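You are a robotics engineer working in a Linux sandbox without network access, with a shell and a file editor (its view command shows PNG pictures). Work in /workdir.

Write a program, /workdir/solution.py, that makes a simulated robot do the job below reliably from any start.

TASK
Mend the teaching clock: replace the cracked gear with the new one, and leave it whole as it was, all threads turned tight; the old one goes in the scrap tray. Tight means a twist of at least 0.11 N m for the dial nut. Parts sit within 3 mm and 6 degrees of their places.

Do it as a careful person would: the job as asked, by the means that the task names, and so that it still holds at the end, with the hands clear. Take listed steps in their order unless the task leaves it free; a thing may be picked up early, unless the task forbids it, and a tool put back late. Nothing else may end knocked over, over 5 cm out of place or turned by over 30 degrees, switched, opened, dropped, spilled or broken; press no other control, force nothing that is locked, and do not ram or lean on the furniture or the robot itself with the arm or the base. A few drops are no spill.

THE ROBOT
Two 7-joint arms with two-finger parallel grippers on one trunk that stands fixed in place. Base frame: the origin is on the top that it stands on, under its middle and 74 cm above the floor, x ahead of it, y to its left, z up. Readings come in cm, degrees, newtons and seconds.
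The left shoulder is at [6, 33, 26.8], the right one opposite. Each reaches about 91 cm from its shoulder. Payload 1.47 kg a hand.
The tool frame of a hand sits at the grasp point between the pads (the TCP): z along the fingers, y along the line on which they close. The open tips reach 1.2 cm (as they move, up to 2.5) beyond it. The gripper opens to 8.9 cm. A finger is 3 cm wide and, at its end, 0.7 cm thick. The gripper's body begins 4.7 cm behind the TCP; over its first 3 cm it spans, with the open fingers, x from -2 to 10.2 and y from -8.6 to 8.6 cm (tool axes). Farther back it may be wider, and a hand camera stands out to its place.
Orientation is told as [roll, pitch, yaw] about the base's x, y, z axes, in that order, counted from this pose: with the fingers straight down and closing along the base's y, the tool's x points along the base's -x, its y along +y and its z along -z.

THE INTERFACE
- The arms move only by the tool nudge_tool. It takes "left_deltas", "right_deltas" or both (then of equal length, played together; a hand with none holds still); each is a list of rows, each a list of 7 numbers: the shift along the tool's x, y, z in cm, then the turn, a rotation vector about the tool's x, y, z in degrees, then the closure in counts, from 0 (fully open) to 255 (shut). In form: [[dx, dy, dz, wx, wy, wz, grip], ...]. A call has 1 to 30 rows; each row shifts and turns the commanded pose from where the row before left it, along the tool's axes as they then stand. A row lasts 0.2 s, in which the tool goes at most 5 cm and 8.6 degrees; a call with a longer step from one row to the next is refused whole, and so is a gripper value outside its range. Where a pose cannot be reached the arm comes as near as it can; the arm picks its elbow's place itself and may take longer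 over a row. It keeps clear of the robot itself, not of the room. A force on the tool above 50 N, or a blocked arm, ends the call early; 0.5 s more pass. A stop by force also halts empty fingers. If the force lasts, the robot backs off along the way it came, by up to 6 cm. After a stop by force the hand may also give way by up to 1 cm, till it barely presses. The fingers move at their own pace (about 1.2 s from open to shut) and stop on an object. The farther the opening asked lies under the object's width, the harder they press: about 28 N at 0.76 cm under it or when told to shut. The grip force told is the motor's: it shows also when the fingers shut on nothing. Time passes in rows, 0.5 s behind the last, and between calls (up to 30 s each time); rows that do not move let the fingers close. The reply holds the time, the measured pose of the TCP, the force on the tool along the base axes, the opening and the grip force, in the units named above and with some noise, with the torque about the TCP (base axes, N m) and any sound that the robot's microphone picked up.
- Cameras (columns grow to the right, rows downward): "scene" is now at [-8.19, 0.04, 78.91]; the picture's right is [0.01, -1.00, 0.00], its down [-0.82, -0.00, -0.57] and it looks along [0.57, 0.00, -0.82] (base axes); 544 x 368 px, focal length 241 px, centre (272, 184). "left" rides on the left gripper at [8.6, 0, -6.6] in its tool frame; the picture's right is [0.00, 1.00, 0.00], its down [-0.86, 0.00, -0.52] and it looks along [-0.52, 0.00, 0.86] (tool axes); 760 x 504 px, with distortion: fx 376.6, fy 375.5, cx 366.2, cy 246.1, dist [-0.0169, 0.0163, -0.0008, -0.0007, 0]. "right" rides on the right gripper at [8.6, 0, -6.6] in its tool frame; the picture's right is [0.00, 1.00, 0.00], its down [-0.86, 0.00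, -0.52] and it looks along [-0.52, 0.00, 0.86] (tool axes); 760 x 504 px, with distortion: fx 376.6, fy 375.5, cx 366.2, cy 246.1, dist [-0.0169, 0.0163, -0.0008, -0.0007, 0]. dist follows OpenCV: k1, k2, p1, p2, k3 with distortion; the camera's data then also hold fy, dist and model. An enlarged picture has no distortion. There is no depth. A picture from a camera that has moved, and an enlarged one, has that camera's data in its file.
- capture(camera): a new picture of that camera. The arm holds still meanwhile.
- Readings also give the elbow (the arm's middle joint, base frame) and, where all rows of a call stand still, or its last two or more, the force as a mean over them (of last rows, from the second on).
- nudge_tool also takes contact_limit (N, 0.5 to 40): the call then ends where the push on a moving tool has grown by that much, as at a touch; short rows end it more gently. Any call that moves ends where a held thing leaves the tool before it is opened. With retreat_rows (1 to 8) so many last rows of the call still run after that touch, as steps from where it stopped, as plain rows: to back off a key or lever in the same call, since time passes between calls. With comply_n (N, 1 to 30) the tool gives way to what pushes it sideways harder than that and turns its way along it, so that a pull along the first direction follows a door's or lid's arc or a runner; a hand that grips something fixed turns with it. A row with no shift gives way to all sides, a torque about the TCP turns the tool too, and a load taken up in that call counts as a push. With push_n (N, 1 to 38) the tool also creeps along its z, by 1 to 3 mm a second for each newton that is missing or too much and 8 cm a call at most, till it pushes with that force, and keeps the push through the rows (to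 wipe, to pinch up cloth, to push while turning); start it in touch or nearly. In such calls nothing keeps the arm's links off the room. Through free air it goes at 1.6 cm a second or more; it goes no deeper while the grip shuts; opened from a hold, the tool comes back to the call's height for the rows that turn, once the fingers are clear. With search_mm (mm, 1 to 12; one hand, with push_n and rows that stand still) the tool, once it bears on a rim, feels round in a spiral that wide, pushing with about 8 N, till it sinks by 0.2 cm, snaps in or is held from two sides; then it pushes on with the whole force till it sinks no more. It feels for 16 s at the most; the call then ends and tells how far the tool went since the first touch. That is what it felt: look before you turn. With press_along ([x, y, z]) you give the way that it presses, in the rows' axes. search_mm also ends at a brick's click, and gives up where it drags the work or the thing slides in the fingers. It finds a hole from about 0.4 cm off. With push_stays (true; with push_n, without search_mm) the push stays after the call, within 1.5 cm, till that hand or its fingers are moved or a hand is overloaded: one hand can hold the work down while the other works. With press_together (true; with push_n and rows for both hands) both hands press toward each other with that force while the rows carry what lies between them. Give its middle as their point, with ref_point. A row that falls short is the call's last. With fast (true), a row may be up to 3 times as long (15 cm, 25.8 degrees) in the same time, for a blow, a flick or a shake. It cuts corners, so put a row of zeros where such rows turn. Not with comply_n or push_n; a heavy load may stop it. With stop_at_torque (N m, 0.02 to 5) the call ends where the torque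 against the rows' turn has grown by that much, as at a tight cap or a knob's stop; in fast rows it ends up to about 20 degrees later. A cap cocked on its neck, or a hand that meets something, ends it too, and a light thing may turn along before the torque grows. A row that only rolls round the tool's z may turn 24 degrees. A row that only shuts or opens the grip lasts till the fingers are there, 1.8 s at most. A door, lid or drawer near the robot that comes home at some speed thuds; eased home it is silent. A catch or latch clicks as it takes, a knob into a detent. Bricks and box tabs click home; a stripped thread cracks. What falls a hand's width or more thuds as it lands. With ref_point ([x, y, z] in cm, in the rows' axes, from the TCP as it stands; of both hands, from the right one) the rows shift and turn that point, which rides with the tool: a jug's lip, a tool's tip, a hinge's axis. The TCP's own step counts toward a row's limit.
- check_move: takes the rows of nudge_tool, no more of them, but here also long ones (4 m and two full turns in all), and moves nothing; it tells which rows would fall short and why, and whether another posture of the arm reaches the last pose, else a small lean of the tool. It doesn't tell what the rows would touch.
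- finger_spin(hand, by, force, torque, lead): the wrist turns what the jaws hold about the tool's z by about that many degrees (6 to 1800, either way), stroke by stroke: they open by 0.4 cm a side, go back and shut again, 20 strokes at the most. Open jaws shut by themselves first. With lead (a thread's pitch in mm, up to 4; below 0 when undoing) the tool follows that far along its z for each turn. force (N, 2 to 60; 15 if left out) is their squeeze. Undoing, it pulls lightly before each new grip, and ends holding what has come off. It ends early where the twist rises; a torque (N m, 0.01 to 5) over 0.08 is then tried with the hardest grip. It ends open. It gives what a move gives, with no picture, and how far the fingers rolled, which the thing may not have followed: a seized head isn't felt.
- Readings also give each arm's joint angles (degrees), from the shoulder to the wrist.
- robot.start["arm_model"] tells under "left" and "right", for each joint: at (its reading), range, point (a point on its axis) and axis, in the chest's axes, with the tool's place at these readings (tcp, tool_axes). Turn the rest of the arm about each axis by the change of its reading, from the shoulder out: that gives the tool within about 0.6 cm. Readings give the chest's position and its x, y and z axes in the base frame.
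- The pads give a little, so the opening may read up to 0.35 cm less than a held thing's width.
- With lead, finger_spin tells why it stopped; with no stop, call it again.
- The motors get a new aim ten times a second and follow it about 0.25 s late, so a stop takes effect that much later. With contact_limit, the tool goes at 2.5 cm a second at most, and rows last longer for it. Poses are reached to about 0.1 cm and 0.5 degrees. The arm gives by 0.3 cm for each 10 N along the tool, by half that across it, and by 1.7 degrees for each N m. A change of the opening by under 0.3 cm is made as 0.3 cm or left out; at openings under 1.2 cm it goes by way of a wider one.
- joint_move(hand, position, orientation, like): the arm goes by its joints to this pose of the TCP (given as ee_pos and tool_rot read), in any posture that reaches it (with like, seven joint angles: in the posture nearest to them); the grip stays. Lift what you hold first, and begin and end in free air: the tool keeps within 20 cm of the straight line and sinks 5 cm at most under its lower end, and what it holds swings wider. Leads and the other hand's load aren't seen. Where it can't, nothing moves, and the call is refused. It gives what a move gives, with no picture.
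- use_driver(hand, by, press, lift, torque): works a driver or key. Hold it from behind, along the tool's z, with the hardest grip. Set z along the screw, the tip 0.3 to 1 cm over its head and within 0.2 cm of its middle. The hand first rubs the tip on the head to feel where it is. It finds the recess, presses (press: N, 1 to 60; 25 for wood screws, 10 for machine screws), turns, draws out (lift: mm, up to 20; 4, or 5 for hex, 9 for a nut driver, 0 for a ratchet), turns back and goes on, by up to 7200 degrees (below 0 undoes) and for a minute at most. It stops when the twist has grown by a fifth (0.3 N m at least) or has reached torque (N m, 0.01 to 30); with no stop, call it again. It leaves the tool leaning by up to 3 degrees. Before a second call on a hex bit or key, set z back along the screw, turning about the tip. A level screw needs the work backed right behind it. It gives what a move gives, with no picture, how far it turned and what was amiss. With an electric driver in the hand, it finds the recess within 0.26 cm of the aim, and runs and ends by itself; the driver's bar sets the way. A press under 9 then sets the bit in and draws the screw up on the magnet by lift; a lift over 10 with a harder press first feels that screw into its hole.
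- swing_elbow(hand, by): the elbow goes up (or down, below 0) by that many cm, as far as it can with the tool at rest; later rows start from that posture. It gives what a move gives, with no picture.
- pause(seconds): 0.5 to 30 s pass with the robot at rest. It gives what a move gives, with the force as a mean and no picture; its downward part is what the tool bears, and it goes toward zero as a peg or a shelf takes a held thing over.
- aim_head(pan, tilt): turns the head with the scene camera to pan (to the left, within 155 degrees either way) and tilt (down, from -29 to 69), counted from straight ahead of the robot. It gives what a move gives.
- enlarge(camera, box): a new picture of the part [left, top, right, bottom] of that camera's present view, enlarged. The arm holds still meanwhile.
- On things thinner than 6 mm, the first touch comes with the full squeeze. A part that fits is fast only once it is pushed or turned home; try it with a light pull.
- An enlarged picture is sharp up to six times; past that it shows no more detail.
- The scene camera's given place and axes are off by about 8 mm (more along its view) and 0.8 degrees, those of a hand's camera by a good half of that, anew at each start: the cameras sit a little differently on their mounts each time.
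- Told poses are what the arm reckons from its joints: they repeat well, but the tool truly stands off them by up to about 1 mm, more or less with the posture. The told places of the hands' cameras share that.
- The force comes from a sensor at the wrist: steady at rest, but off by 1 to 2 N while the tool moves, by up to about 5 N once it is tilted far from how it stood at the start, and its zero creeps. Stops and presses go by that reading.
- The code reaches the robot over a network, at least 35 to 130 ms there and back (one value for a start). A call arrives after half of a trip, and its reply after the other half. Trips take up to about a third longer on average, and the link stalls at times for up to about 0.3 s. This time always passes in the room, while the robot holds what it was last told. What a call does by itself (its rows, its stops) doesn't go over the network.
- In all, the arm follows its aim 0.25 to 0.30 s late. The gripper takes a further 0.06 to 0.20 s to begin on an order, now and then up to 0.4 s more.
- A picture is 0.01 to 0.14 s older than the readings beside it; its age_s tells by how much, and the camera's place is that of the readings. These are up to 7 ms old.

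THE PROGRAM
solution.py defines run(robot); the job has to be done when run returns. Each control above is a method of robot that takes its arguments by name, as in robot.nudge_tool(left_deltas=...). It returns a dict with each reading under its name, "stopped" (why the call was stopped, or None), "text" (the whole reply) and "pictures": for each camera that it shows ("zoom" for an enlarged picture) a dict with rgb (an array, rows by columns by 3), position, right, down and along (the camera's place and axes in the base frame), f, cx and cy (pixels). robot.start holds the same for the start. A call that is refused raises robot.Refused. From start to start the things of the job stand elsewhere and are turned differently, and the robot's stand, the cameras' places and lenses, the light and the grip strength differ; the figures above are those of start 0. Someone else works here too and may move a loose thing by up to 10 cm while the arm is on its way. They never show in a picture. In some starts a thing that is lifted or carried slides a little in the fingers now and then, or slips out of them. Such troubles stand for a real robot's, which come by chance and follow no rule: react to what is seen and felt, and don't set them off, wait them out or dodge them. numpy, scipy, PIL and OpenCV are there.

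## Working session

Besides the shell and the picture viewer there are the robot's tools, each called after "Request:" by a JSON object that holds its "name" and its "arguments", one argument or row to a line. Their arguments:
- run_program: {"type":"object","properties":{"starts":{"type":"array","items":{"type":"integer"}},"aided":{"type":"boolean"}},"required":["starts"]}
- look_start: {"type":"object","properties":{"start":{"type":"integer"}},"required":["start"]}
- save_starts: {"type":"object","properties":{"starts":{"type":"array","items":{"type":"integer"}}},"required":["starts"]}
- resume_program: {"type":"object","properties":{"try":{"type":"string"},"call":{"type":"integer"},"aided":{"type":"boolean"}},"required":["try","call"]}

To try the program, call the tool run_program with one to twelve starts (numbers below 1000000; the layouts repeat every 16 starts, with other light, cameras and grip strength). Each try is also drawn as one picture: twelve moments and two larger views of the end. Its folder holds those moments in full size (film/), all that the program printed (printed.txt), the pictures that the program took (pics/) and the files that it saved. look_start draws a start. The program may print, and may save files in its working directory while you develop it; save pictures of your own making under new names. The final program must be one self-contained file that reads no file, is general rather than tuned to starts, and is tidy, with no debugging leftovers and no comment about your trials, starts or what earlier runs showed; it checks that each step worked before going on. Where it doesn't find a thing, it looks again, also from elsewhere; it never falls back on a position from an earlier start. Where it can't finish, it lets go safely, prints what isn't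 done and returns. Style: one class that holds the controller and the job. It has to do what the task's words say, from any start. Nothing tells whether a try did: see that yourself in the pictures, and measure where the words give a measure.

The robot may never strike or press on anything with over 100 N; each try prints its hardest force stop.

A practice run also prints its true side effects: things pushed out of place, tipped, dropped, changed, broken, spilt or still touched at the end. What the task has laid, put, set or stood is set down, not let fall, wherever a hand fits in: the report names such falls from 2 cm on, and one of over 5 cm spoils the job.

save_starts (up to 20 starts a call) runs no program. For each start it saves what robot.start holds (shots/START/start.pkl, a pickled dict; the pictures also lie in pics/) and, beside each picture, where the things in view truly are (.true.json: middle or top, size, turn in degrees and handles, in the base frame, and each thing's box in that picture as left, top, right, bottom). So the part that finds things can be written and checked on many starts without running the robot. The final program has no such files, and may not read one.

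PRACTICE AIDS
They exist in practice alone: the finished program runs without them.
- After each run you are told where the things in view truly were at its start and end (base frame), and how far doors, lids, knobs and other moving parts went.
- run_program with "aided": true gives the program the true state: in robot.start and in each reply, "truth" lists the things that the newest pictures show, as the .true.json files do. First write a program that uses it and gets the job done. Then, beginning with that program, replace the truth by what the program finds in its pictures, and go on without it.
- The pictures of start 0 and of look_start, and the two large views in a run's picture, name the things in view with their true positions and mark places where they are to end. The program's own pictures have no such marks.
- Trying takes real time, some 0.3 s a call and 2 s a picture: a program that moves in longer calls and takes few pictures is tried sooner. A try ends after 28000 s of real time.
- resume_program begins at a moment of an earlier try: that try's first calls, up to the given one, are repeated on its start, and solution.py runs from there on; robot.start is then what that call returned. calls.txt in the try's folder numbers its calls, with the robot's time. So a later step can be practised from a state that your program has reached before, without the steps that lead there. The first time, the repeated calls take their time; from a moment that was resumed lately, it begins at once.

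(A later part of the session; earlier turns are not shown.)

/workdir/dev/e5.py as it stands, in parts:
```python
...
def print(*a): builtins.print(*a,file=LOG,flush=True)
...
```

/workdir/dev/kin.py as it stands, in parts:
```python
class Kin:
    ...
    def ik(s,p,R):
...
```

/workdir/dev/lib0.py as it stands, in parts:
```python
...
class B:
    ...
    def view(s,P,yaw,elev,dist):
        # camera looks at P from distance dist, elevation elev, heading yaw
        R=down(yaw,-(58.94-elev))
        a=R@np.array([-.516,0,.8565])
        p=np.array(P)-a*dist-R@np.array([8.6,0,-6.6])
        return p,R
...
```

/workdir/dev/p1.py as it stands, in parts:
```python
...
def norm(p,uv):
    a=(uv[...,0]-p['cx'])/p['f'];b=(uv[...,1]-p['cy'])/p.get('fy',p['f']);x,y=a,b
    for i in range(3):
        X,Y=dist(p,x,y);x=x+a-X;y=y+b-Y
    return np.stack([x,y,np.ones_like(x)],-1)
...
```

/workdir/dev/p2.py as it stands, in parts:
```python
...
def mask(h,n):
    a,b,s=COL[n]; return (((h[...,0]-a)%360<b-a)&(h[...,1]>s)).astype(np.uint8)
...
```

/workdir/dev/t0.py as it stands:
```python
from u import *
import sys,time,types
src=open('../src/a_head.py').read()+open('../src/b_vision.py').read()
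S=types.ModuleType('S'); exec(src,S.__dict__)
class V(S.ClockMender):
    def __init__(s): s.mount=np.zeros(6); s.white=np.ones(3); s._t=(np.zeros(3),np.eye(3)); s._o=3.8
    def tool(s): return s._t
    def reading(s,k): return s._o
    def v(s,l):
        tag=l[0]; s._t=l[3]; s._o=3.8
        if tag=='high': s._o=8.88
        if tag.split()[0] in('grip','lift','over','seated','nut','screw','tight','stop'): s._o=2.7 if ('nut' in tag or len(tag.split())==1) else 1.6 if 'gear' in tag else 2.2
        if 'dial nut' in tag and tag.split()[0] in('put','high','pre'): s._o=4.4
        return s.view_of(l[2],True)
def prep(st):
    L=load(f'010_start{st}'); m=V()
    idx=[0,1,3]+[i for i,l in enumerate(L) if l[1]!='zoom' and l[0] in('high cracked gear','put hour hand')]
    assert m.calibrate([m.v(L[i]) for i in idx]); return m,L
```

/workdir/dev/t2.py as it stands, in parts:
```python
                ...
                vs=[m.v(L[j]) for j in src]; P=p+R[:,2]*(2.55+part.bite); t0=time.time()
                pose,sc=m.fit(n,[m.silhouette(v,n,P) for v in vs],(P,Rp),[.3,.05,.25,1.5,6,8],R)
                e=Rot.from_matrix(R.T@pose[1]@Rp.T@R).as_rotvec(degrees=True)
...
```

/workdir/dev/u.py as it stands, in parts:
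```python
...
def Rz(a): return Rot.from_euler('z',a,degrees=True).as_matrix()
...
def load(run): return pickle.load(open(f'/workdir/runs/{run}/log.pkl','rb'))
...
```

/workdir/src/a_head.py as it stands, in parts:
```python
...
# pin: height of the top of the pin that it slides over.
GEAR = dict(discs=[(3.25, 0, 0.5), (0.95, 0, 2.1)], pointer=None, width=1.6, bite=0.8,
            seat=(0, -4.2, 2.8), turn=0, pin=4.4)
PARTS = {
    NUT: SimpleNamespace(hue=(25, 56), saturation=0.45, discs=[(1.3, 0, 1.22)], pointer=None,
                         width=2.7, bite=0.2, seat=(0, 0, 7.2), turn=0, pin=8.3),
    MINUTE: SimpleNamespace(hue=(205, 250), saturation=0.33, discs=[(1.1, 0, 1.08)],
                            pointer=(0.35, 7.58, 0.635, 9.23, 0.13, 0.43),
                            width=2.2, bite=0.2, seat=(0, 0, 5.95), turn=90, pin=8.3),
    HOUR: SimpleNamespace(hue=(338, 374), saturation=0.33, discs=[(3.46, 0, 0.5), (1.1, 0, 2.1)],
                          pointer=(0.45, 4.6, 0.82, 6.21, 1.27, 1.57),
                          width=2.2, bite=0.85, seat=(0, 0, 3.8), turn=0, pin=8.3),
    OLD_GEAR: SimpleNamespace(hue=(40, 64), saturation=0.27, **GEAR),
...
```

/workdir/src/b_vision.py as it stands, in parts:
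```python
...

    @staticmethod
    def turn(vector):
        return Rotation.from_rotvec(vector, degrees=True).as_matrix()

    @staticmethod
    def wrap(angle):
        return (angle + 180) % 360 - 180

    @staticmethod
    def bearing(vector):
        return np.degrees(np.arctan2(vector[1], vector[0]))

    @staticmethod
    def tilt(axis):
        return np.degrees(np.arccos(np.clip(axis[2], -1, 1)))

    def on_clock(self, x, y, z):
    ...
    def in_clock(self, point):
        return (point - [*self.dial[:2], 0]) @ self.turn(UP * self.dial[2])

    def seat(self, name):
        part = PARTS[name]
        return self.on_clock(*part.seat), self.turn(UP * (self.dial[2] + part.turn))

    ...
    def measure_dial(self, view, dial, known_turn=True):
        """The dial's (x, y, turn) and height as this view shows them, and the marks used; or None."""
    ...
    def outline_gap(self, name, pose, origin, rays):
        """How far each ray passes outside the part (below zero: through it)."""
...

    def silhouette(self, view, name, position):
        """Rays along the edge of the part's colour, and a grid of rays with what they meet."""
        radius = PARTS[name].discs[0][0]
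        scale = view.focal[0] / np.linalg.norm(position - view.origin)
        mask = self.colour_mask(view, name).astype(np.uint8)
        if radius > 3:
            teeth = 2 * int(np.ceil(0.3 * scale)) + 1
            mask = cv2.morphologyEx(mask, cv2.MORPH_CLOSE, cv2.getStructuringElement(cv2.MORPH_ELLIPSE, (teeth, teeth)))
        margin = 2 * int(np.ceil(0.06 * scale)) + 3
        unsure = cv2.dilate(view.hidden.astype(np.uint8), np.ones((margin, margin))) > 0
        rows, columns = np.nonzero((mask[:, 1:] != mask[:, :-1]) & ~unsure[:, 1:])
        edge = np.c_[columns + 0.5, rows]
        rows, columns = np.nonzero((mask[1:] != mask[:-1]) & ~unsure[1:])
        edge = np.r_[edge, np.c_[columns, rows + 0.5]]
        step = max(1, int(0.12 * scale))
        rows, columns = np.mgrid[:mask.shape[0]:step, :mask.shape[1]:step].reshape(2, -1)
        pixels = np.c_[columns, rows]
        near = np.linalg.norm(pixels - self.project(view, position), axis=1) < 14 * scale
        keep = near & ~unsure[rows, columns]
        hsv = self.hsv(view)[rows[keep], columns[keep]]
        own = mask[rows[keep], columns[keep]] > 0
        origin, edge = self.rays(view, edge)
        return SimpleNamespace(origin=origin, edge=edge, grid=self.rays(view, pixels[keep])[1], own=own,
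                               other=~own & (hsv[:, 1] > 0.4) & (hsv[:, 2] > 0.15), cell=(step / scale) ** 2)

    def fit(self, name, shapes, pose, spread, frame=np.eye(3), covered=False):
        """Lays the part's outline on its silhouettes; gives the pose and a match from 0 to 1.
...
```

View /workdir/pics/a.png

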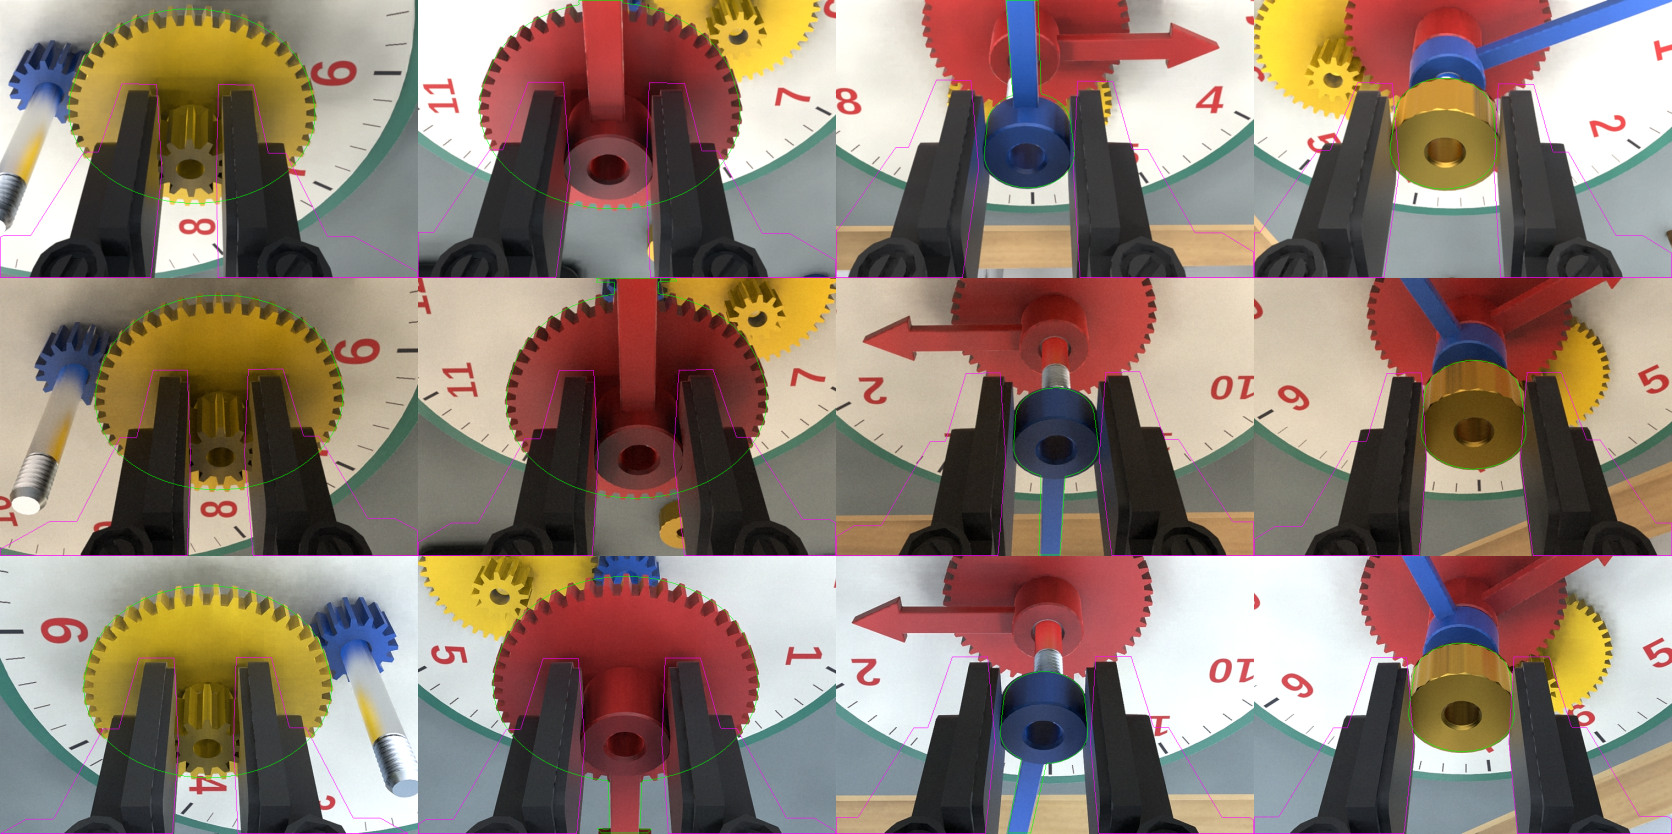

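```bash
cd /workdir/src; python - <<'E'
s=open('b_vision.py').read()
s=s.replace('''        edge = np.r_[edge, np.c_[columns, rows + 0.5]]
''','''        edge = np.r_[edge, np.c_[columns, rows + 0.5]][:30000]
        if radius < 3 and len(edge):
            edge = self.sharpen(view, mask, edge)
''')
s=s.replace('''    def silhouette(self''','''    @staticmethod
    def sharpen(view, mask, edge):
        """Moves edge pixels to where the colour is halfway between inside and outside."""
        soft = cv2.GaussianBlur(mask.astype(np.float32), (0, 0), 2)
        columns, rows = edge.astype(int).T
        normal = np.c_[cv2.Sobel(soft, -1, 1, 0)[rows, columns], cv2.Sobel(soft, -1, 0, 1)[rows, columns]]
        normal /= np.linalg.norm(normal, axis=1, keepdims=True) + 1e-9
        for _ in range(2):
            line = edge[:, None] + normal[:, None] * np.linspace(-2.5, 2.5, 11)[:, None]
            colours = cv2.remap(view.rgb, line.astype(np.float32), None, cv2.INTER_LINEAR, borderMode=cv2.BORDER_REPLICATE)
            change = colours[:, -1] - colours[:, 0]
            share = np.einsum("nkc,nc->nk", colours - colours[:, :1], change) / ((change ** 2).sum(1)[:, None] + 1e-6)
            edge = edge + normal * 5.5 * (0.5 - np.clip(share, 0, 1).mean(1, keepdims=True))
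        return edge

    def silhouette(self''')
open('b_vision.py','w').write(s)
E
cd ../dev; sed -i 's/\[.3,.05,.25,1.5,6,8\]/[.3,.1,.25,1.5,6,8]/; s/if k\[0\]==.over.: ims/if k[0]=="seated" and "minute" in n: ims.append(draw(m,vs[0],n,pose));ims/' t2.py; export OMP_NUM_THREADS=1; python t2.py 2 8 3 1 4 6 12 | grep -vE "gear|hour"
```

```text
2 [-0.04  0.03  0.01  0.07  0.1  -0.17] [-0.01  0.01  0.19]
  grip minute hand    [-0.05 -0.09] [-0.21  0.03] [-0.07  0.03 -0.08] [ 2. -4. -2.] 0.94 
  over minute hand    [-0.09 -0.08] [-0.3   0.08] [-0.11  0.09 -0.08] [ 2. -1. -2.] 0.87 [ 0.27 -0.09  2.74]
  seated minute hand  [-0.12 -0.1 ] [-0.23 -0.02] [-0.03  0.09 -0.21] [ 1.  1. -2.] 0.77 [0.1  0.06 0.03]
  grip dial nut       [ 0.19 -0.06] [ 0.11 -0.01] [ 0.15  0.05 -0.04] [-0. -0. -0.] 0.97 
  over nut            [ 0.27 -0.06] [ 0.25 -0.07] [ 0.23 -0.01 -0.04] [ 0. -2.  0.] 0.97 [-0.05  0.15  1.43]
  nut touch           [ 0.27 -0.07] [ 0.29 -0.11] [ 0.26  0.01 -0.08] [ 0. -1.  0.] 0.97 [-0.16  0.16  1.09]
8 [ 0.05 -0.01  0.03  0.02 -0.1   0.01] [ 0.01 -0.02 -0.06]
  grip minute hand    [-0.26  0.03] [-0.13 -0.09] [-0.26  0.09  0.02] [-1. -0.  1.] 0.94 
  over minute hand    [-0.28  0.07] [-0.17 -0.03] [-0.27  0.07  0.05] [-0.  0.  1.] 0.83 [0.04 0.29 2.67]
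  seated minute hand  [-0.28  0.05] [-0.15 -0.08] [-0.26  0.1   0.01] [-1. -0.  1.] 0.60 [-0.01  0.23 -0.24]
  grip dial nut       [0.39 0.06] [0.25 0.18] [0.35 0.07 0.1 ] [ 0.  1. -0.] 0.98 
  over nut            [0.29 0.19] [0.25 0.22] [ 0.27 -0.02  0.2 ] [-0. -0. -0.] 0.98 [0.18 0.19 1.31]
  nut touch           [0.3  0.13] [0.3  0.13] [ 0.3  -0.02  0.13] [-0. -1. -0.] 0.98 [0.16 0.2  1.17]
3 [-0.03  0.04  0.05  0.09  0.12 -0.23] [ 0.   -0.01  0.27]
  grip minute hand    [-0.26  0.03] [-0.19 -0.01] [-0.29  0.03  0.05] [ 0. -2.  2.] 0.64 
  over minute hand    [-0.38  0.15] [-0.23  0.03] [-0.29  0.03  0.08] [-0.  1.  9.] 0.83 [0.11 0.26 2.6 ]
  seated minute hand  [-0.21 -0.05] [-0.26 -0.03] [-0.26  0.02 -0.03] [ 0. -0.  4.] 0.42 [ 0.01  0.14 -0.18]
  grip dial nut       [ 0.24 -0.09] [0.11 0.01] [ 0.18  0.03 -0.05] [ 0.  0. -0.] 0.98 
  over nut            [0.24 0.32] [0.29 0.26] [0.26 0.02 0.29] [-0.  1.  0.] 0.97 [0.19 0.21 1.18]
  nut touch           [0.26 0.32] [0.25 0.31] [0.25 0.04 0.32] [-1.  0.  0.] 0.97 [0.2  0.22 1.01]
1 [ 0.05  0.    0.02  0.06 -0.17  0.09] [ 0.02  0.01 -0.14]
  grip minute hand    [-0.15 -0.02] [-0.06 -0.11] [-0.15 -0.04 -0.03] [ 0. -0.  0.] 0.92 
  over minute hand    [-0.2   0.07] [-0.29  0.12] [-0.2  -0.03  0.06] [ 2. -0.  0.] 0.81 [0.08 0.12 2.59]
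  seated minute hand  [-0.16 -0.03] [-0.08 -0.1 ] [-0.18 -0.01 -0.02] [ 0. -1.  0.] 0.62 [ 0.01  0.18 -0.22]
  grip dial nut       [ 0.24 -0.06] [0.11 0.05] [ 0.17 -0.01 -0.  ] [-0. -1. -0.] 0.96 
  over nut            [0.29 0.01] [0.17 0.07] [0.21 0.02 0.06] [ 0. -3.  0.] 0.98 [0.06 0.07 1.41]
  nut touch           [ 0.29 -0.04] [ 0.23 -0.01] [ 0.24  0.   -0.01] [ 0. -2.  0.] 0.97 [-0.01  0.19  0.93]
4 [ 0.07  0.    0.05  0.03 -0.18  0.18] [ 0.01  0.   -0.23]
  grip minute hand    [ 0.17 -0.06] [-0.06  0.15] [ 0.12  0.05 -0.02] [0. 0. 1.] 0.91 
  over minute hand    [0.09 0.03] [-0.1   0.19] [ 0.12  0.03 -0.02] [0. 3. 1.] 0.83 [0.31 0.07 2.72]
  seated minute hand  [ 0.14 -0.02] [-0.02  0.14] [ 0.19  0.06 -0.05] [0. 4. 1.] 0.74 [0.07 0.15 0.08]
  grip dial nut       [ 0.3 -0.1] [ 0.2  -0.02] [ 0.23  0.04 -0.04] [-0. -1. -0.] 0.97 
  over nut            [ 0.31 -0.11] [ 0.23 -0.06] [ 0.27  0.01 -0.09] [ 0. -1.  0.] 0.98 [-0.11  0.14  1.61]
  nut touch           [ 0.3 -0.1] [ 0.23 -0.07] [ 0.25 -0.01 -0.07] [ 1. -1.  0.] 0.98 [-0.11  0.08  1.2 ]
6 [ 0.01  0.02  0.02  0.06 -0.04  0.07] [ 0.01  0.   -0.06]
  grip minute hand    [-0.19  0.17] [-0.24  0.19] [-0.24  0.02  0.2 ] [ 1. -0. -1.] 0.87 
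  over minute hand    [-0.18  0.14] [-0.09  0.05] [-0.17  0.03  0.12] [ 2.  1. -5.] 0.80 [0.06 0.16 2.44]
  seated minute hand  [-0.19  0.15] [-0.11  0.06] [-0.21  0.02  0.15] [ 2.  0. -5.] 0.66 [ 0.06  0.22 -0.21]
  grip dial nut       [ 0.26 -0.1 ] [0.13 0.01] [ 0.23  0.01 -0.08] [ 0.  1. -0.] 0.98 
  over nut            [ 0.24 -0.09] [ 0.29 -0.16] [ 0.24  0.   -0.11] [-0.  0.  0.] 0.98 [-0.14  0.22  1.56]
  nut touch           [ 0.23 -0.06] [ 0.27 -0.11] [ 0.25  0.02 -0.08] [-0.  1.  0.] 0.98 [-0.21  0.22  1.  ]
12 [-0.05 -0.02  0.03 -0.02  0.14 -0.13] [ 0.01 -0.    0.15]
  grip minute hand    [-0.19  0.08] [-0.05 -0.04] [-0.22  0.01  0.1 ] [-0. -0.  0.] 0.92 
  over minute hand    [-0.19  0.09] [-0.   -0.05] [-0.16  0.03  0.07] [ 0. -0.  0.] 0.83 [0.14 0.1  2.64]
  seated minute hand  [-0.19  0.05] [-0.11 -0.02] [-0.2   0.01  0.06] [ 0. -1.  1.] 0.60 [ 0.03  0.21 -0.23]
  grip dial nut       [ 0.34 -0.1 ] [ 0.24 -0.02] [ 0.3   0.   -0.07] [-0.  0. -0.] 0.98 
  over nut            [ 0.3  -0.09] [ 0.29 -0.1 ] [ 0.29  0.02 -0.09] [-0. -0. -0.] 0.98 [0.3  0.25 1.58]
  nut touch           [ 0.25 -0.02] [ 0.24 -0.03] [ 0.25  0.01 -0.03] [-1. -1. -0.] 0.98 [0.15 0.2  0.96]
```

View /workdir/pics/a.png

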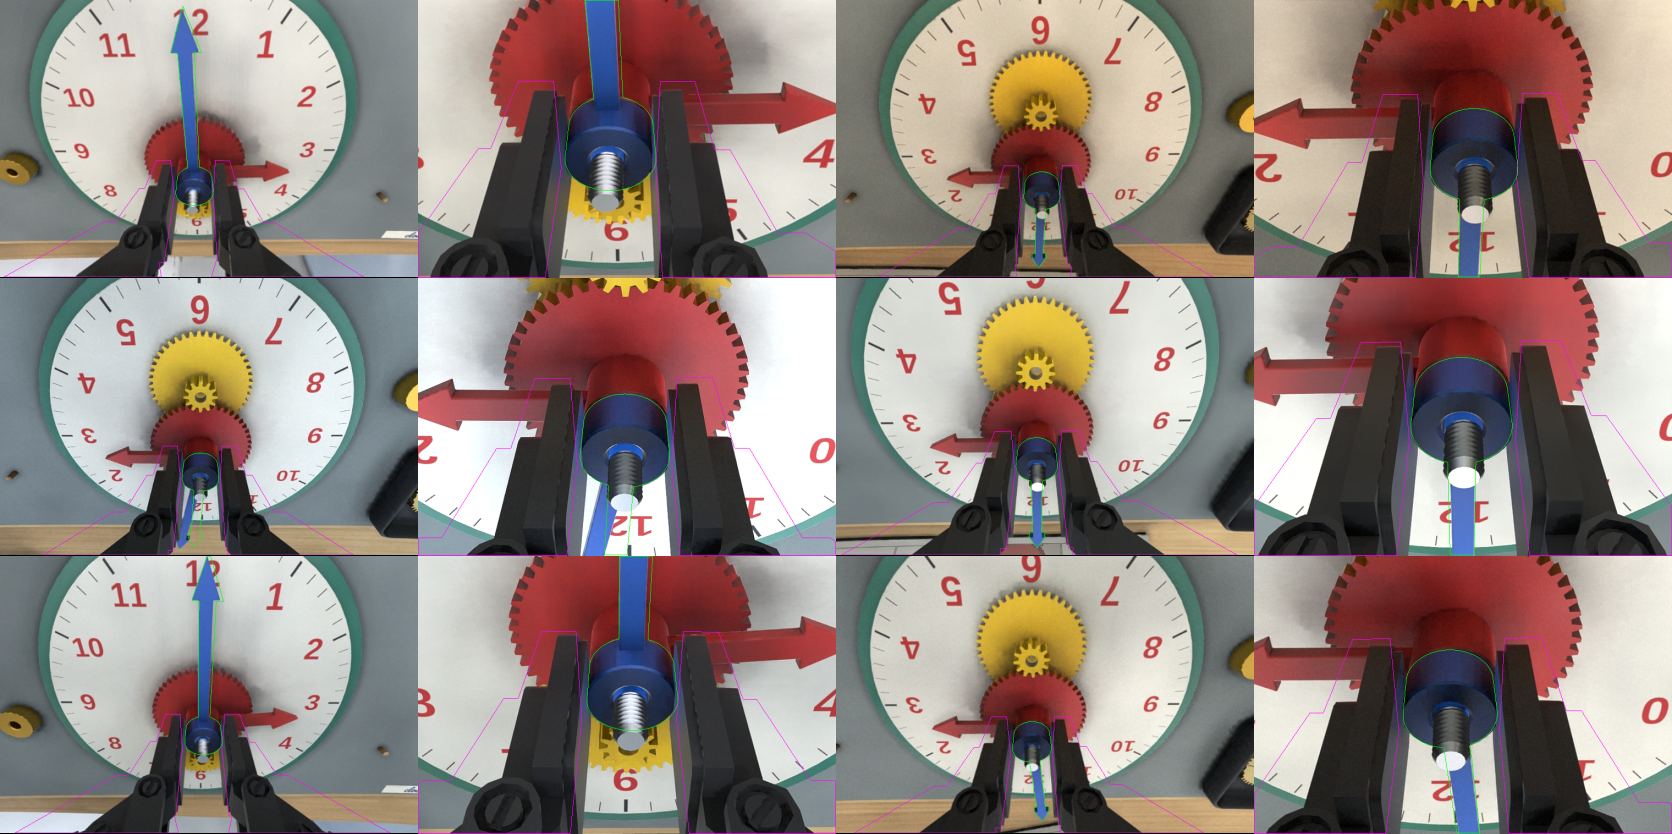

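```bash
cd /workdir/dev; cat > t3.py <<'E'
from t0 import *
from scipy.optimize import least_squares
def setd(n,k):
    p=S.PARTS[n]
    if n==S.NUT: p.discs=[(k[0],0,k[1])]
    elif n==S.MINUTE: p.discs=[(k[0],0,k[1])]; p.pointer=tuple(k[2:])
    elif n==S.HOUR: p.discs=[(k[0],0,k[1]),(1.1,0,2.1)]; p.pointer=tuple(k[2:])
    else: p.discs=[(k[0],0,k[1]),(.95,0,2.1)]
K={S.NUT:[1.3,1.22],S.MINUTE:[1.1,1.08,.33,7.58,.635,9.23,.13,.43],S.HOUR:[3.46,.5,.45,4.6,.82,6.21,1.27,1.57],S.NEW_GEAR:[3.25,.5]}
for s in (1,2,4,6,8,12):
  m,L=prep(s); tags=[l[0] for l in L]; d0=m.dial.copy()
  def shape(i,n,P):
    v=m.v(L[i]); vn=v if L[i][1]!='zoom' else m.v(L[i-1]); f=m.measure_dial(vn,d0)
    if not f: return None
    sh=m.silhouette(v,n,P); Q=Rz(d0[2]-f[0][2]); sh.origin=Q@(sh.origin-[*f[0][:2],f[1]-2.8])+[*d0[:2],0]; sh.edge=sh.edge@Q.T; return sh
  for n,a,b in ((S.NUT,0,7),(S.MINUTE,tags.index('left minute hand'),tags.index('left dial nut')-12),(S.MINUTE,11,15),(S.HOUR,tags.index('left hour hand'),tags.index('over minute hand')),(S.NEW_GEAR,tags.index('left new gear'),tags.index('over hour hand'))):
    k=np.array(K[n]); setd(n,k); P,R=m.seat(n); shs=[x for x in (shape(i,n,P) for i in range(a,b) if not L[i][0].startswith(('screw','nut t','over nut','grip','lift'))) if x]
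    if n==S.MINUTE:
        c=[m.fit(n,shs[:1],(P,R@Rz(y)@m.turn([0,5,0])),[.1,.1,.1,3,3,10]) for y in(-6,0,6)]; P,R=max(c,key=lambda x:x[1])[0]
    x=np.r_[k,np.zeros(6)]; nk=len(k); P0=m.seat(n)[0]
    pose=lambda x:(P+x[nk:nk+3],m.turn(x[nk+3:])@R)
    for band,sc in((.3,.05),(.12,.02)):
        setd(n,x[:nk]); E=[(h.origin,h.edge[abs(m.outline_gap(n,pose(x),h.origin,h.edge))<band]) for h in shs]; E=[(o,e[::len(e)//300+1]) for o,e in E if len(e)>50]
        def F(x):
            setd(n,x[:nk]); g=np.concatenate([m.outline_gap(n,pose(x),o,e)*13/np.linalg.norm(o-P) for o,e in E])/sc
            return np.r_[np.sign(g)*np.sqrt(np.log1p(g*g)),(x[:nk]-k)/.1,(pose(x)[0]-P0)/[.01,.01,.05],x[nk+3:]/(1 if n==S.MINUTE else .05)]
        x=least_squares(F,x,max_nfev=20).x
    print(s,n,len(E),x[:nk].round(3),m.in_clock(pose(x)[0]).round(2),Rot.from_matrix(m.seat(n)[1].T@pose(x)[1]).as_rotvec(degrees=True).round(1))
E
export OMP_NUM_THREADS=1; python t3.py | sort -k2,2 -s
```

```text
1 dial nut 7 [1.384 1.173] [-0.02 -0.02  7.17] [-0. -0.  0.]
2 dial nut 7 [1.379 1.118] [0.   0.02 7.24] [ 0. -0. -0.]
4 dial nut 7 [1.38 1.16] [-0.01  0.01  7.19] [ 0. -0. -0.]
6 dial nut 7 [1.377 1.179] [ 0.   -0.01  7.18] [ 0. -0. -0.]
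8 dial nut 7 [1.389 1.142] [ 0.01 -0.01  7.2 ] [-0. -0.  0.]
12 dial nut 7 [1.386 1.152] [0.01 0.   7.2 ] [-0. -0.  0.]
1 hour hand 3 [3.446 0.405 0.414 4.609 0.793 6.187 1.221 1.592] [-0.04  0.02  3.86] [-0.   0.   0.1]
2 hour hand 2 [3.433 0.304 0.458 4.699 0.809 6.27  1.569 1.585] [-0.01  0.03  3.99] [-0.1  0.   0.2]
4 hour hand 2 [3.459 0.241 0.343 4.626 1.009 6.21  1.277 1.571] [-0.01  0.01  4.01] [-0. -0.  0.]
6 hour hand 2 [3.4   0.32  0.433 4.635 0.771 6.169 1.212 1.531] [-0.02 -0.02  4.07] [-0.  -0.  -0.1]
8 hour hand 3 [3.442 0.348 0.48  4.591 0.821 6.219 1.242 1.392] [-0.04 -0.01  3.91] [-0.  0. -0.]
12 hour hand 3 [3.454 0.336 0.458 4.628 0.838 6.221 1.407 1.407] [-0.04 -0.05  3.91] [ 0.   0.  -0.2]
1 minute hand 3 [1.066 1.077 0.291 7.547 0.592 9.106 0.134 0.492] [-0.01 -0.05  6.01] [-0.2  5.3 -0.5]
1 minute hand 3 [1.1   1.047 0.297 7.587 0.624 9.222 0.085 0.394] [-0.01  0.    5.95] [-0.7  4.9 -0. ]
2 minute hand 3 [1.074 1.061 0.292 7.593 0.584 9.167 0.103 0.524] [ 0.02 -0.01  6.05] [-0.8  4.6  0.7]
2 minute hand 3 [1.057 1.121 0.172 7.587 0.471 9.232 0.173 0.565] [ 0.02 -0.    6.07] [ 0.7  5.6 -4. ]
4 minute hand 3 [1.079 1.078 0.305 7.604 0.599 9.205 0.13  0.432] [ 0.02 -0.04  6.05] [-1.9  5.4 -1.1]
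4 minute hand 3 [1.075 1.069 0.151 7.595 0.453 9.23  0.234 0.591] [ 0.02 -0.    6.1 ] [-1.   5.5 -3.9]
6 minute hand 3 [1.081 1.05  0.3   7.575 0.599 9.183 0.128 0.459] [ 0.03 -0.03  6.02] [-1.4  4.7  4.8]
6 minute hand 3 [1.081 1.075 0.295 7.522 0.625 9.136 0.117 0.408] [ 0.01 -0.01  5.98] [ 0.2  4.9 -0.1]
8 minute hand 3 [1.076 1.058 0.294 7.588 0.611 9.178 0.132 0.469] [ 0.01 -0.03  6.04] [-0.2  5.6 -1.7]
8 minute hand 3 [1.086 1.051 0.299 7.533 0.624 9.158 0.084 0.387] [ 0.   -0.    5.99] [ 0.2  4.8 -0. ]
12 minute hand 3 [1.067 1.101 0.297 7.602 0.608 9.148 0.14  0.492] [ 0.01 -0.04  6.01] [ 1.1  5.2 -1. ]
12 minute hand 3 [1.06  1.143 0.298 7.522 0.622 9.12  0.07  0.409] [-0.02 -0.01  5.98] [ 2.8  4.6 -0.3]
1 new gear 3 [3.251 0.167] [-0.03 -4.21  2.99] [-0. -0.  0.]
2 new gear 2 [3.265 0.089] [-0.01 -4.21  3.07] [-0. -0. -0.]
4 new gear 3 [3.266 0.157] [-0.03 -4.23  2.99] [-0. -0. -0.]
6 new gear 3 [3.256 0.194] [-0.04 -4.25  3.  ] [-0.1 -0.   0. ]
8 new gear 3 [3.253 0.247] [-0.03 -4.27  2.97] [-0.1 -0.  -0. ]
12 new gear 3 [3.267 0.167] [-0.03 -4.25  2.97] [-0.1 -0.   0. ]
```

```bash
cd /workdir/src; sed -i 's/discs=\[(3.25, 0, 0.5), (0.95, 0, 2.1)\]/discs=[(3.24, 0.05, 0.45), (0.95, 0, 2.1)]/; s/discs=\[(1.3, 0, 1.22)\]/discs=[(1.37, 0, 1.17)]/; s/discs=\[(1.1, 0, 1.08)\]/discs=[(1.08, 0, 1.07)]/; s/(0.35, 7.58, 0.635, 9.23, 0.13, 0.43)/(0.3, 7.58, 0.61, 9.18, 0.12, 0.44)/; s/seat=(0, 0, 5.95)/seat=(0, 0, 5.98)/; s/(3.46, 0, 0.5), (1.1/(3.44, 0.03, 0.47), (1.1/; s/seat=(0, 0, 3.8)/seat=(0, 0, 3.82)/' a_head.py; cd ../dev;  export OMP_NUM_THREADS=1; python t2.py 2 8 3 1 4 6 12 | grep -E "seated|touch" | sort -k2,2 -s
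```

```text
  seated hour hand    [-0.21  0.1 ] [-0.13 -0.05] [-0.15  0.08 -0.  ] [-1.  0. -1.] 0.94 [-0.02  0.04  0.  ]
  seated hour hand    [-0.23 -0.07] [-0.14 -0.15] [-0.18 -0.   -0.11] [ 1.  1. -0.] 0.95 [-0.03  0.   -0.03]
  seated hour hand    [-0.12 -0.03] [-0.04 -0.12] [-0.08  0.09 -0.08] [-1.  0.  1.] 0.91 [ 0.04 -0.01 -0.03]
  seated hour hand    [-0.08 -0.09] [-0.03 -0.19] [-0.03  0.   -0.18] [ 0.  1. -0.] 0.95 [-0.03 -0.03  0.08]
  seated hour hand    [-0.09  0.03] [-0.01 -0.1 ] [-0.03  0.02 -0.09] [-1.  1. -4.] 0.95 [0.01 0.01 0.05]
  seated hour hand    [-0.09  0.86] [-0.06  0.84] [-0.09  0.01  0.86] [-1. -2. -0.] 0.95 [-0.07  0.01  0.05]
  seated hour hand    [-0.1   0.08] [-0.01 -0.06] [-0.04  0.02  0.01] [1. 1. 1.] 0.95 [-0.   -0.02  0.02]
  seated minute hand  [-0.08 -0.18] [-0.06 -0.19] [-0.08  0.05 -0.18] [ 0.  1. -2.] 0.84 [ 0.06  0.02 -0.02]
  seated minute hand  [-0.1  -0.13] [-0.06 -0.19] [-0.1   0.08 -0.14] [1. 0. 1.] 0.62 [ 0.01  0.07 -0.12]
  seated minute hand  [ 0.01 -0.24] [-0.15 -0.15] [-0.06  0.03 -0.2 ] [0. 1. 4.] 0.42 [ 0.   -0.06 -0.03]
  seated minute hand  [-0.02 -0.18] [-0.07 -0.15] [-0.03  0.01 -0.18] [ 0. -1.  0.] 0.64 [-0.01  0.03 -0.09]
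  seated minute hand  [0.08 0.03] [ 0.12 -0.02] [0.09 0.02 0.  ] [0. 1. 1.] 0.82 [ 0.04  0.06 -0.01]
  seated minute hand  [-0.05  0.  ] [ 0.03 -0.08] [-0.04  0.04 -0.02] [ 1.  1. -5.] 0.67 [ 0.04  0.06 -0.08]
  seated minute hand  [-0.02 -0.12] [ 0.   -0.14] [-0.02  0.   -0.13] [ 1. -1.  1.] 0.62 [ 0.04  0.03 -0.07]
  seated new gear     [-0.06 -0.03] [-0.03 -0.04] [-0.04  0.08 -0.03] [-1.  1.  0.] 0.94 [-0.01 -0.02  0.  ]
  seated new gear     [ 0.   -0.23] [ 0.09 -0.33] [ 0.06  0.02 -0.29] [-0. -0. -0.] 0.98 [-0.05 -0.05 -0.01]
  seated new gear     [-0.15 -0.08] [-0.11 -0.14] [-0.12  0.09 -0.12] [ 0.  0. -0.] 0.97 [-0.04 -0.05  0.02]
  seated new gear     [ 0.03 -0.35] [ 0.03 -0.33] [ 0.01  0.01 -0.33] [-0.  1.  0.] 0.95 [-0.04 -0.    0.16]
  seated new gear     [-0.11 -0.05] [-0.01 -0.18] [-0.03  0.03 -0.16] [ 0.  1. -0.] 0.95 [ 0.01 -0.01  0.04]
  seated new gear     [-0.13 -0.05] [-0.05 -0.14] [-0.08  0.03 -0.13] [ 1.  2. -0.] 0.96 [ 0.01 -0.02  0.07]
  seated new gear     [-0.34  0.15] [-0.23  0.  ] [-0.25  0.02  0.03] [-0.  1.  0.] 0.94 [ 0.   -0.04 -0.  ]
  nut touch           [-0.01  0.18] [0.   0.14] [-0.04 -0.01  0.2 ] [ 0. -2.  0.] 0.97 [0.12 0.04 0.82]
  nut touch           [0.  0.4] [-0.01  0.42] [-0.03 -0.01  0.43] [-0. -2. -0.] 0.98 [-0.02 -0.08  0.87]
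  nut touch           [-0.03  0.58] [-0.06  0.59] [-0.08  0.04  0.61] [-0. -1. -0.] 0.97 [ 0.   -0.04  0.73]
  nut touch           [0.03 0.2 ] [-0.01  0.22] [-0.02  0.01  0.23] [-0. -3. -0.] 0.97 [-0.02 -0.07  0.68]
  nut touch           [0.01 0.16] [-0.02  0.17] [-0.04 -0.    0.2 ] [ 1. -2.  0.] 0.98 [ 0.16 -0.03  0.93]
  nut touch           [-0.05  0.18] [-0.01  0.14] [-0.04  0.01  0.17] [-0. -1. -0.] 0.98 [-0.01 -0.    0.74]
  nut touch           [-0.03  0.24] [-0.05  0.23] [-0.06  0.01  0.25] [-0. -3. -0.] 0.98 [-0.01 -0.07  0.67]
```

```bash
cd /workdir; grep -ho "stop .*" runs/010_start*/log.txt | cut -c1-140 | sort | uniq -c | sort -rn | head; grep -hE "^(nut touch|nut press|screw|  pull|regrip)" runs/010_start8/log.txt | cut -c1-150 | head -16; cd dev; python - <<'E'
from u import *
import importlib
exec(open('kin.py').read())
st=pickle.load(open('../shots/0/start.pkl','rb'))
k=Kin(st['arm_model']['right'],np.array(st['chest position']))
F=np.diag([1.,-1,-1])
for z in (4,13,24,35):
  for lean in (0,10,20):
    R=Rot.from_euler('y',-lean,degrees=True).as_matrix()@F
    ok=[r for r in np.arange(66,86,1.) if k.ik(np.array([6+r,-33,z]),R)[1]<.05]
    print(z,lean,max(ok) if ok else None,end=' | ')
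print()
for r in (18,22,26): print(r,k.ik(np.array([6+r,-33,4]),F))
E
```

```text
    912 stop None
     20 stop stopped in row 3 (right hand): the force on the tool changed by as much as was asked; the commanded pose now lies on the row's line, as
     19 stop stopped in row 7 (right hand): the force on the tool changed by as much as was asked; the commanded pose now lies on the row's line, as
     17 stop stopped in row 3 (right hand): it sank and bears again, or is held from two sides; the commanded pose is now the measured one
     12 stop stopped in row 6 (right hand): the force on the tool changed by as much as was asked; the commanded pose now lies on the row's line, as
     10 stop stopped in row 4 (right hand): the force on the tool changed by as much as was asked; the commanded pose now lies on the row's line, as
     10 stop stopped in row 2 (right hand): the force on the tool changed by as much as was asked; the commanded pose now lies on the row's line, as
      5 stop stopped in row 5 (right hand): the force on the tool changed by as much as was asked; the commanded pose now lies on the row's line, as
      4 stop stopped in row 9 (right hand): the force on the tool changed by as much as was asked; the commanded pose now lies on the row's line, as
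      3 stop stopped in row 16 (right hand): the force on the tool changed by as much as was asked; the commanded pose now lies on the row's line, a
nut touch t 252.2 [44.9, 2.14, 11.29] [0.2, -0.2, -73.5] F [0.1, -0.1, -0.3] M [0.02, 0.02, 0.01] op 2.58 28.1 stop stopped in row 5 (left hand): the 
nut press t 253.0 [44.9, 2.18, 11.18] [0.2, -0.1, -73.5] F [0.0, 0.3, -0.7] M [-0.04, 0.0, 0.02] op 2.58 28.0 stop None
screw 0 t 257.4 [44.92, 2.22, 11.04] [0.0, 0.0, -3.3] F [0.3, 1.7, -3.4] M [-0.07, -0.03, 0.04] op 2.58 27.9 stop None
  pull t 258.4 [44.92, 2.22, 11.04] [0.0, 0.0, -3.3] F [1.8, -0.4, -8.1] M [-0.1, -0.08, -0.01] op 2.58 28.2 stop None
screw 1 t 270.0 [44.94, 2.21, 11.01] [0.1, -0.1, -3.2] F [0.1, 1.1, 0.0] M [0.0, -0.05, 0.01] op 2.79 27.8 stop None
  pull t 270.9 [44.94, 2.21, 11.01] [0.1, -0.1, -3.1] F [1.6, -0.4, -3.8] M [-0.09, -0.07, -0.01] op 2.79 27.9 stop None
screw 2 t 282.5 [44.91, 2.21, 10.86] [0.1, 0.0, -3.4] F [0.4, 1.1, -0.1] M [-0.04, -0.03, 0.02] op 2.58 27.5 stop None
screw 3 t 293.1 [44.97, 2.22, 10.7] [0.1, -0.1, -3.5] F [0.3, 1.6, -0.1] M [-0.07, -0.02, 0.0] op 2.79 27.5 stop None
screw 4 t 303.9 [44.94, 2.2, 10.57] [0.1, 0.0, -3.6] F [-0.3, 0.5, -0.4] M [-0.01, -0.01, 0.02] op 2.58 27.4 stop None
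screw 5 t 313.4 [44.94, 2.18, 10.44] [0.0, -0.2, -3.5] F [-0.5, 1.0, -0.3] M [-0.04, -0.01, 0.02] op 2.79 28.4 stop None
screw 6 t 323.8 [44.95, 2.2, 10.3] [0.1, 0.0, -3.6] F [0.0, 1.7, -0.3] M [0.01, -0.09, 0.03] op 2.58 28.2 stop None
screw 7 t 331.9 [44.94, 2.17, 10.27] [0.2, 0.0, 124.4] F [0.0, -0.6, -0.3] M [-0.01, -0.03, -0.01] op 2.72 28.4 stop stopped in row 9 (left hand): the
regrip t 335.9 [44.91, 2.21, 10.25] [0.1, -0.3, -158.2] F [0.1, -1.3, 0.0] M [-0.08, -0.07, 0.08] op 2.58 28.1 stop None
4 0 72.0 | 4 10 76.0 | 4 20 80.0 | 13 0 71.0 | 13 10 76.0 | 13 20 80.0 | 24 0 68.0 | 24 10 73.0 | 24 20 78.0 | 35 0 None | 35 10 68.0 | 35 20 73.0 | 
18 (array([ -0.028, -46.719,   0.   , 179.   ,   0.006,  39.385,  -0.029]), np.float64(8.978736776297929))
22 (array([ -0.023, -26.712,   0.   , 178.823,   0.006,  27.896,  -0.025]), np.float64(0.00011845028390911152))
26 (array([ -0.02 , -16.295,   0.   , 171.145,   0.005,  25.156,  -0.021]), np.float64(0.00018074589700660436))
```

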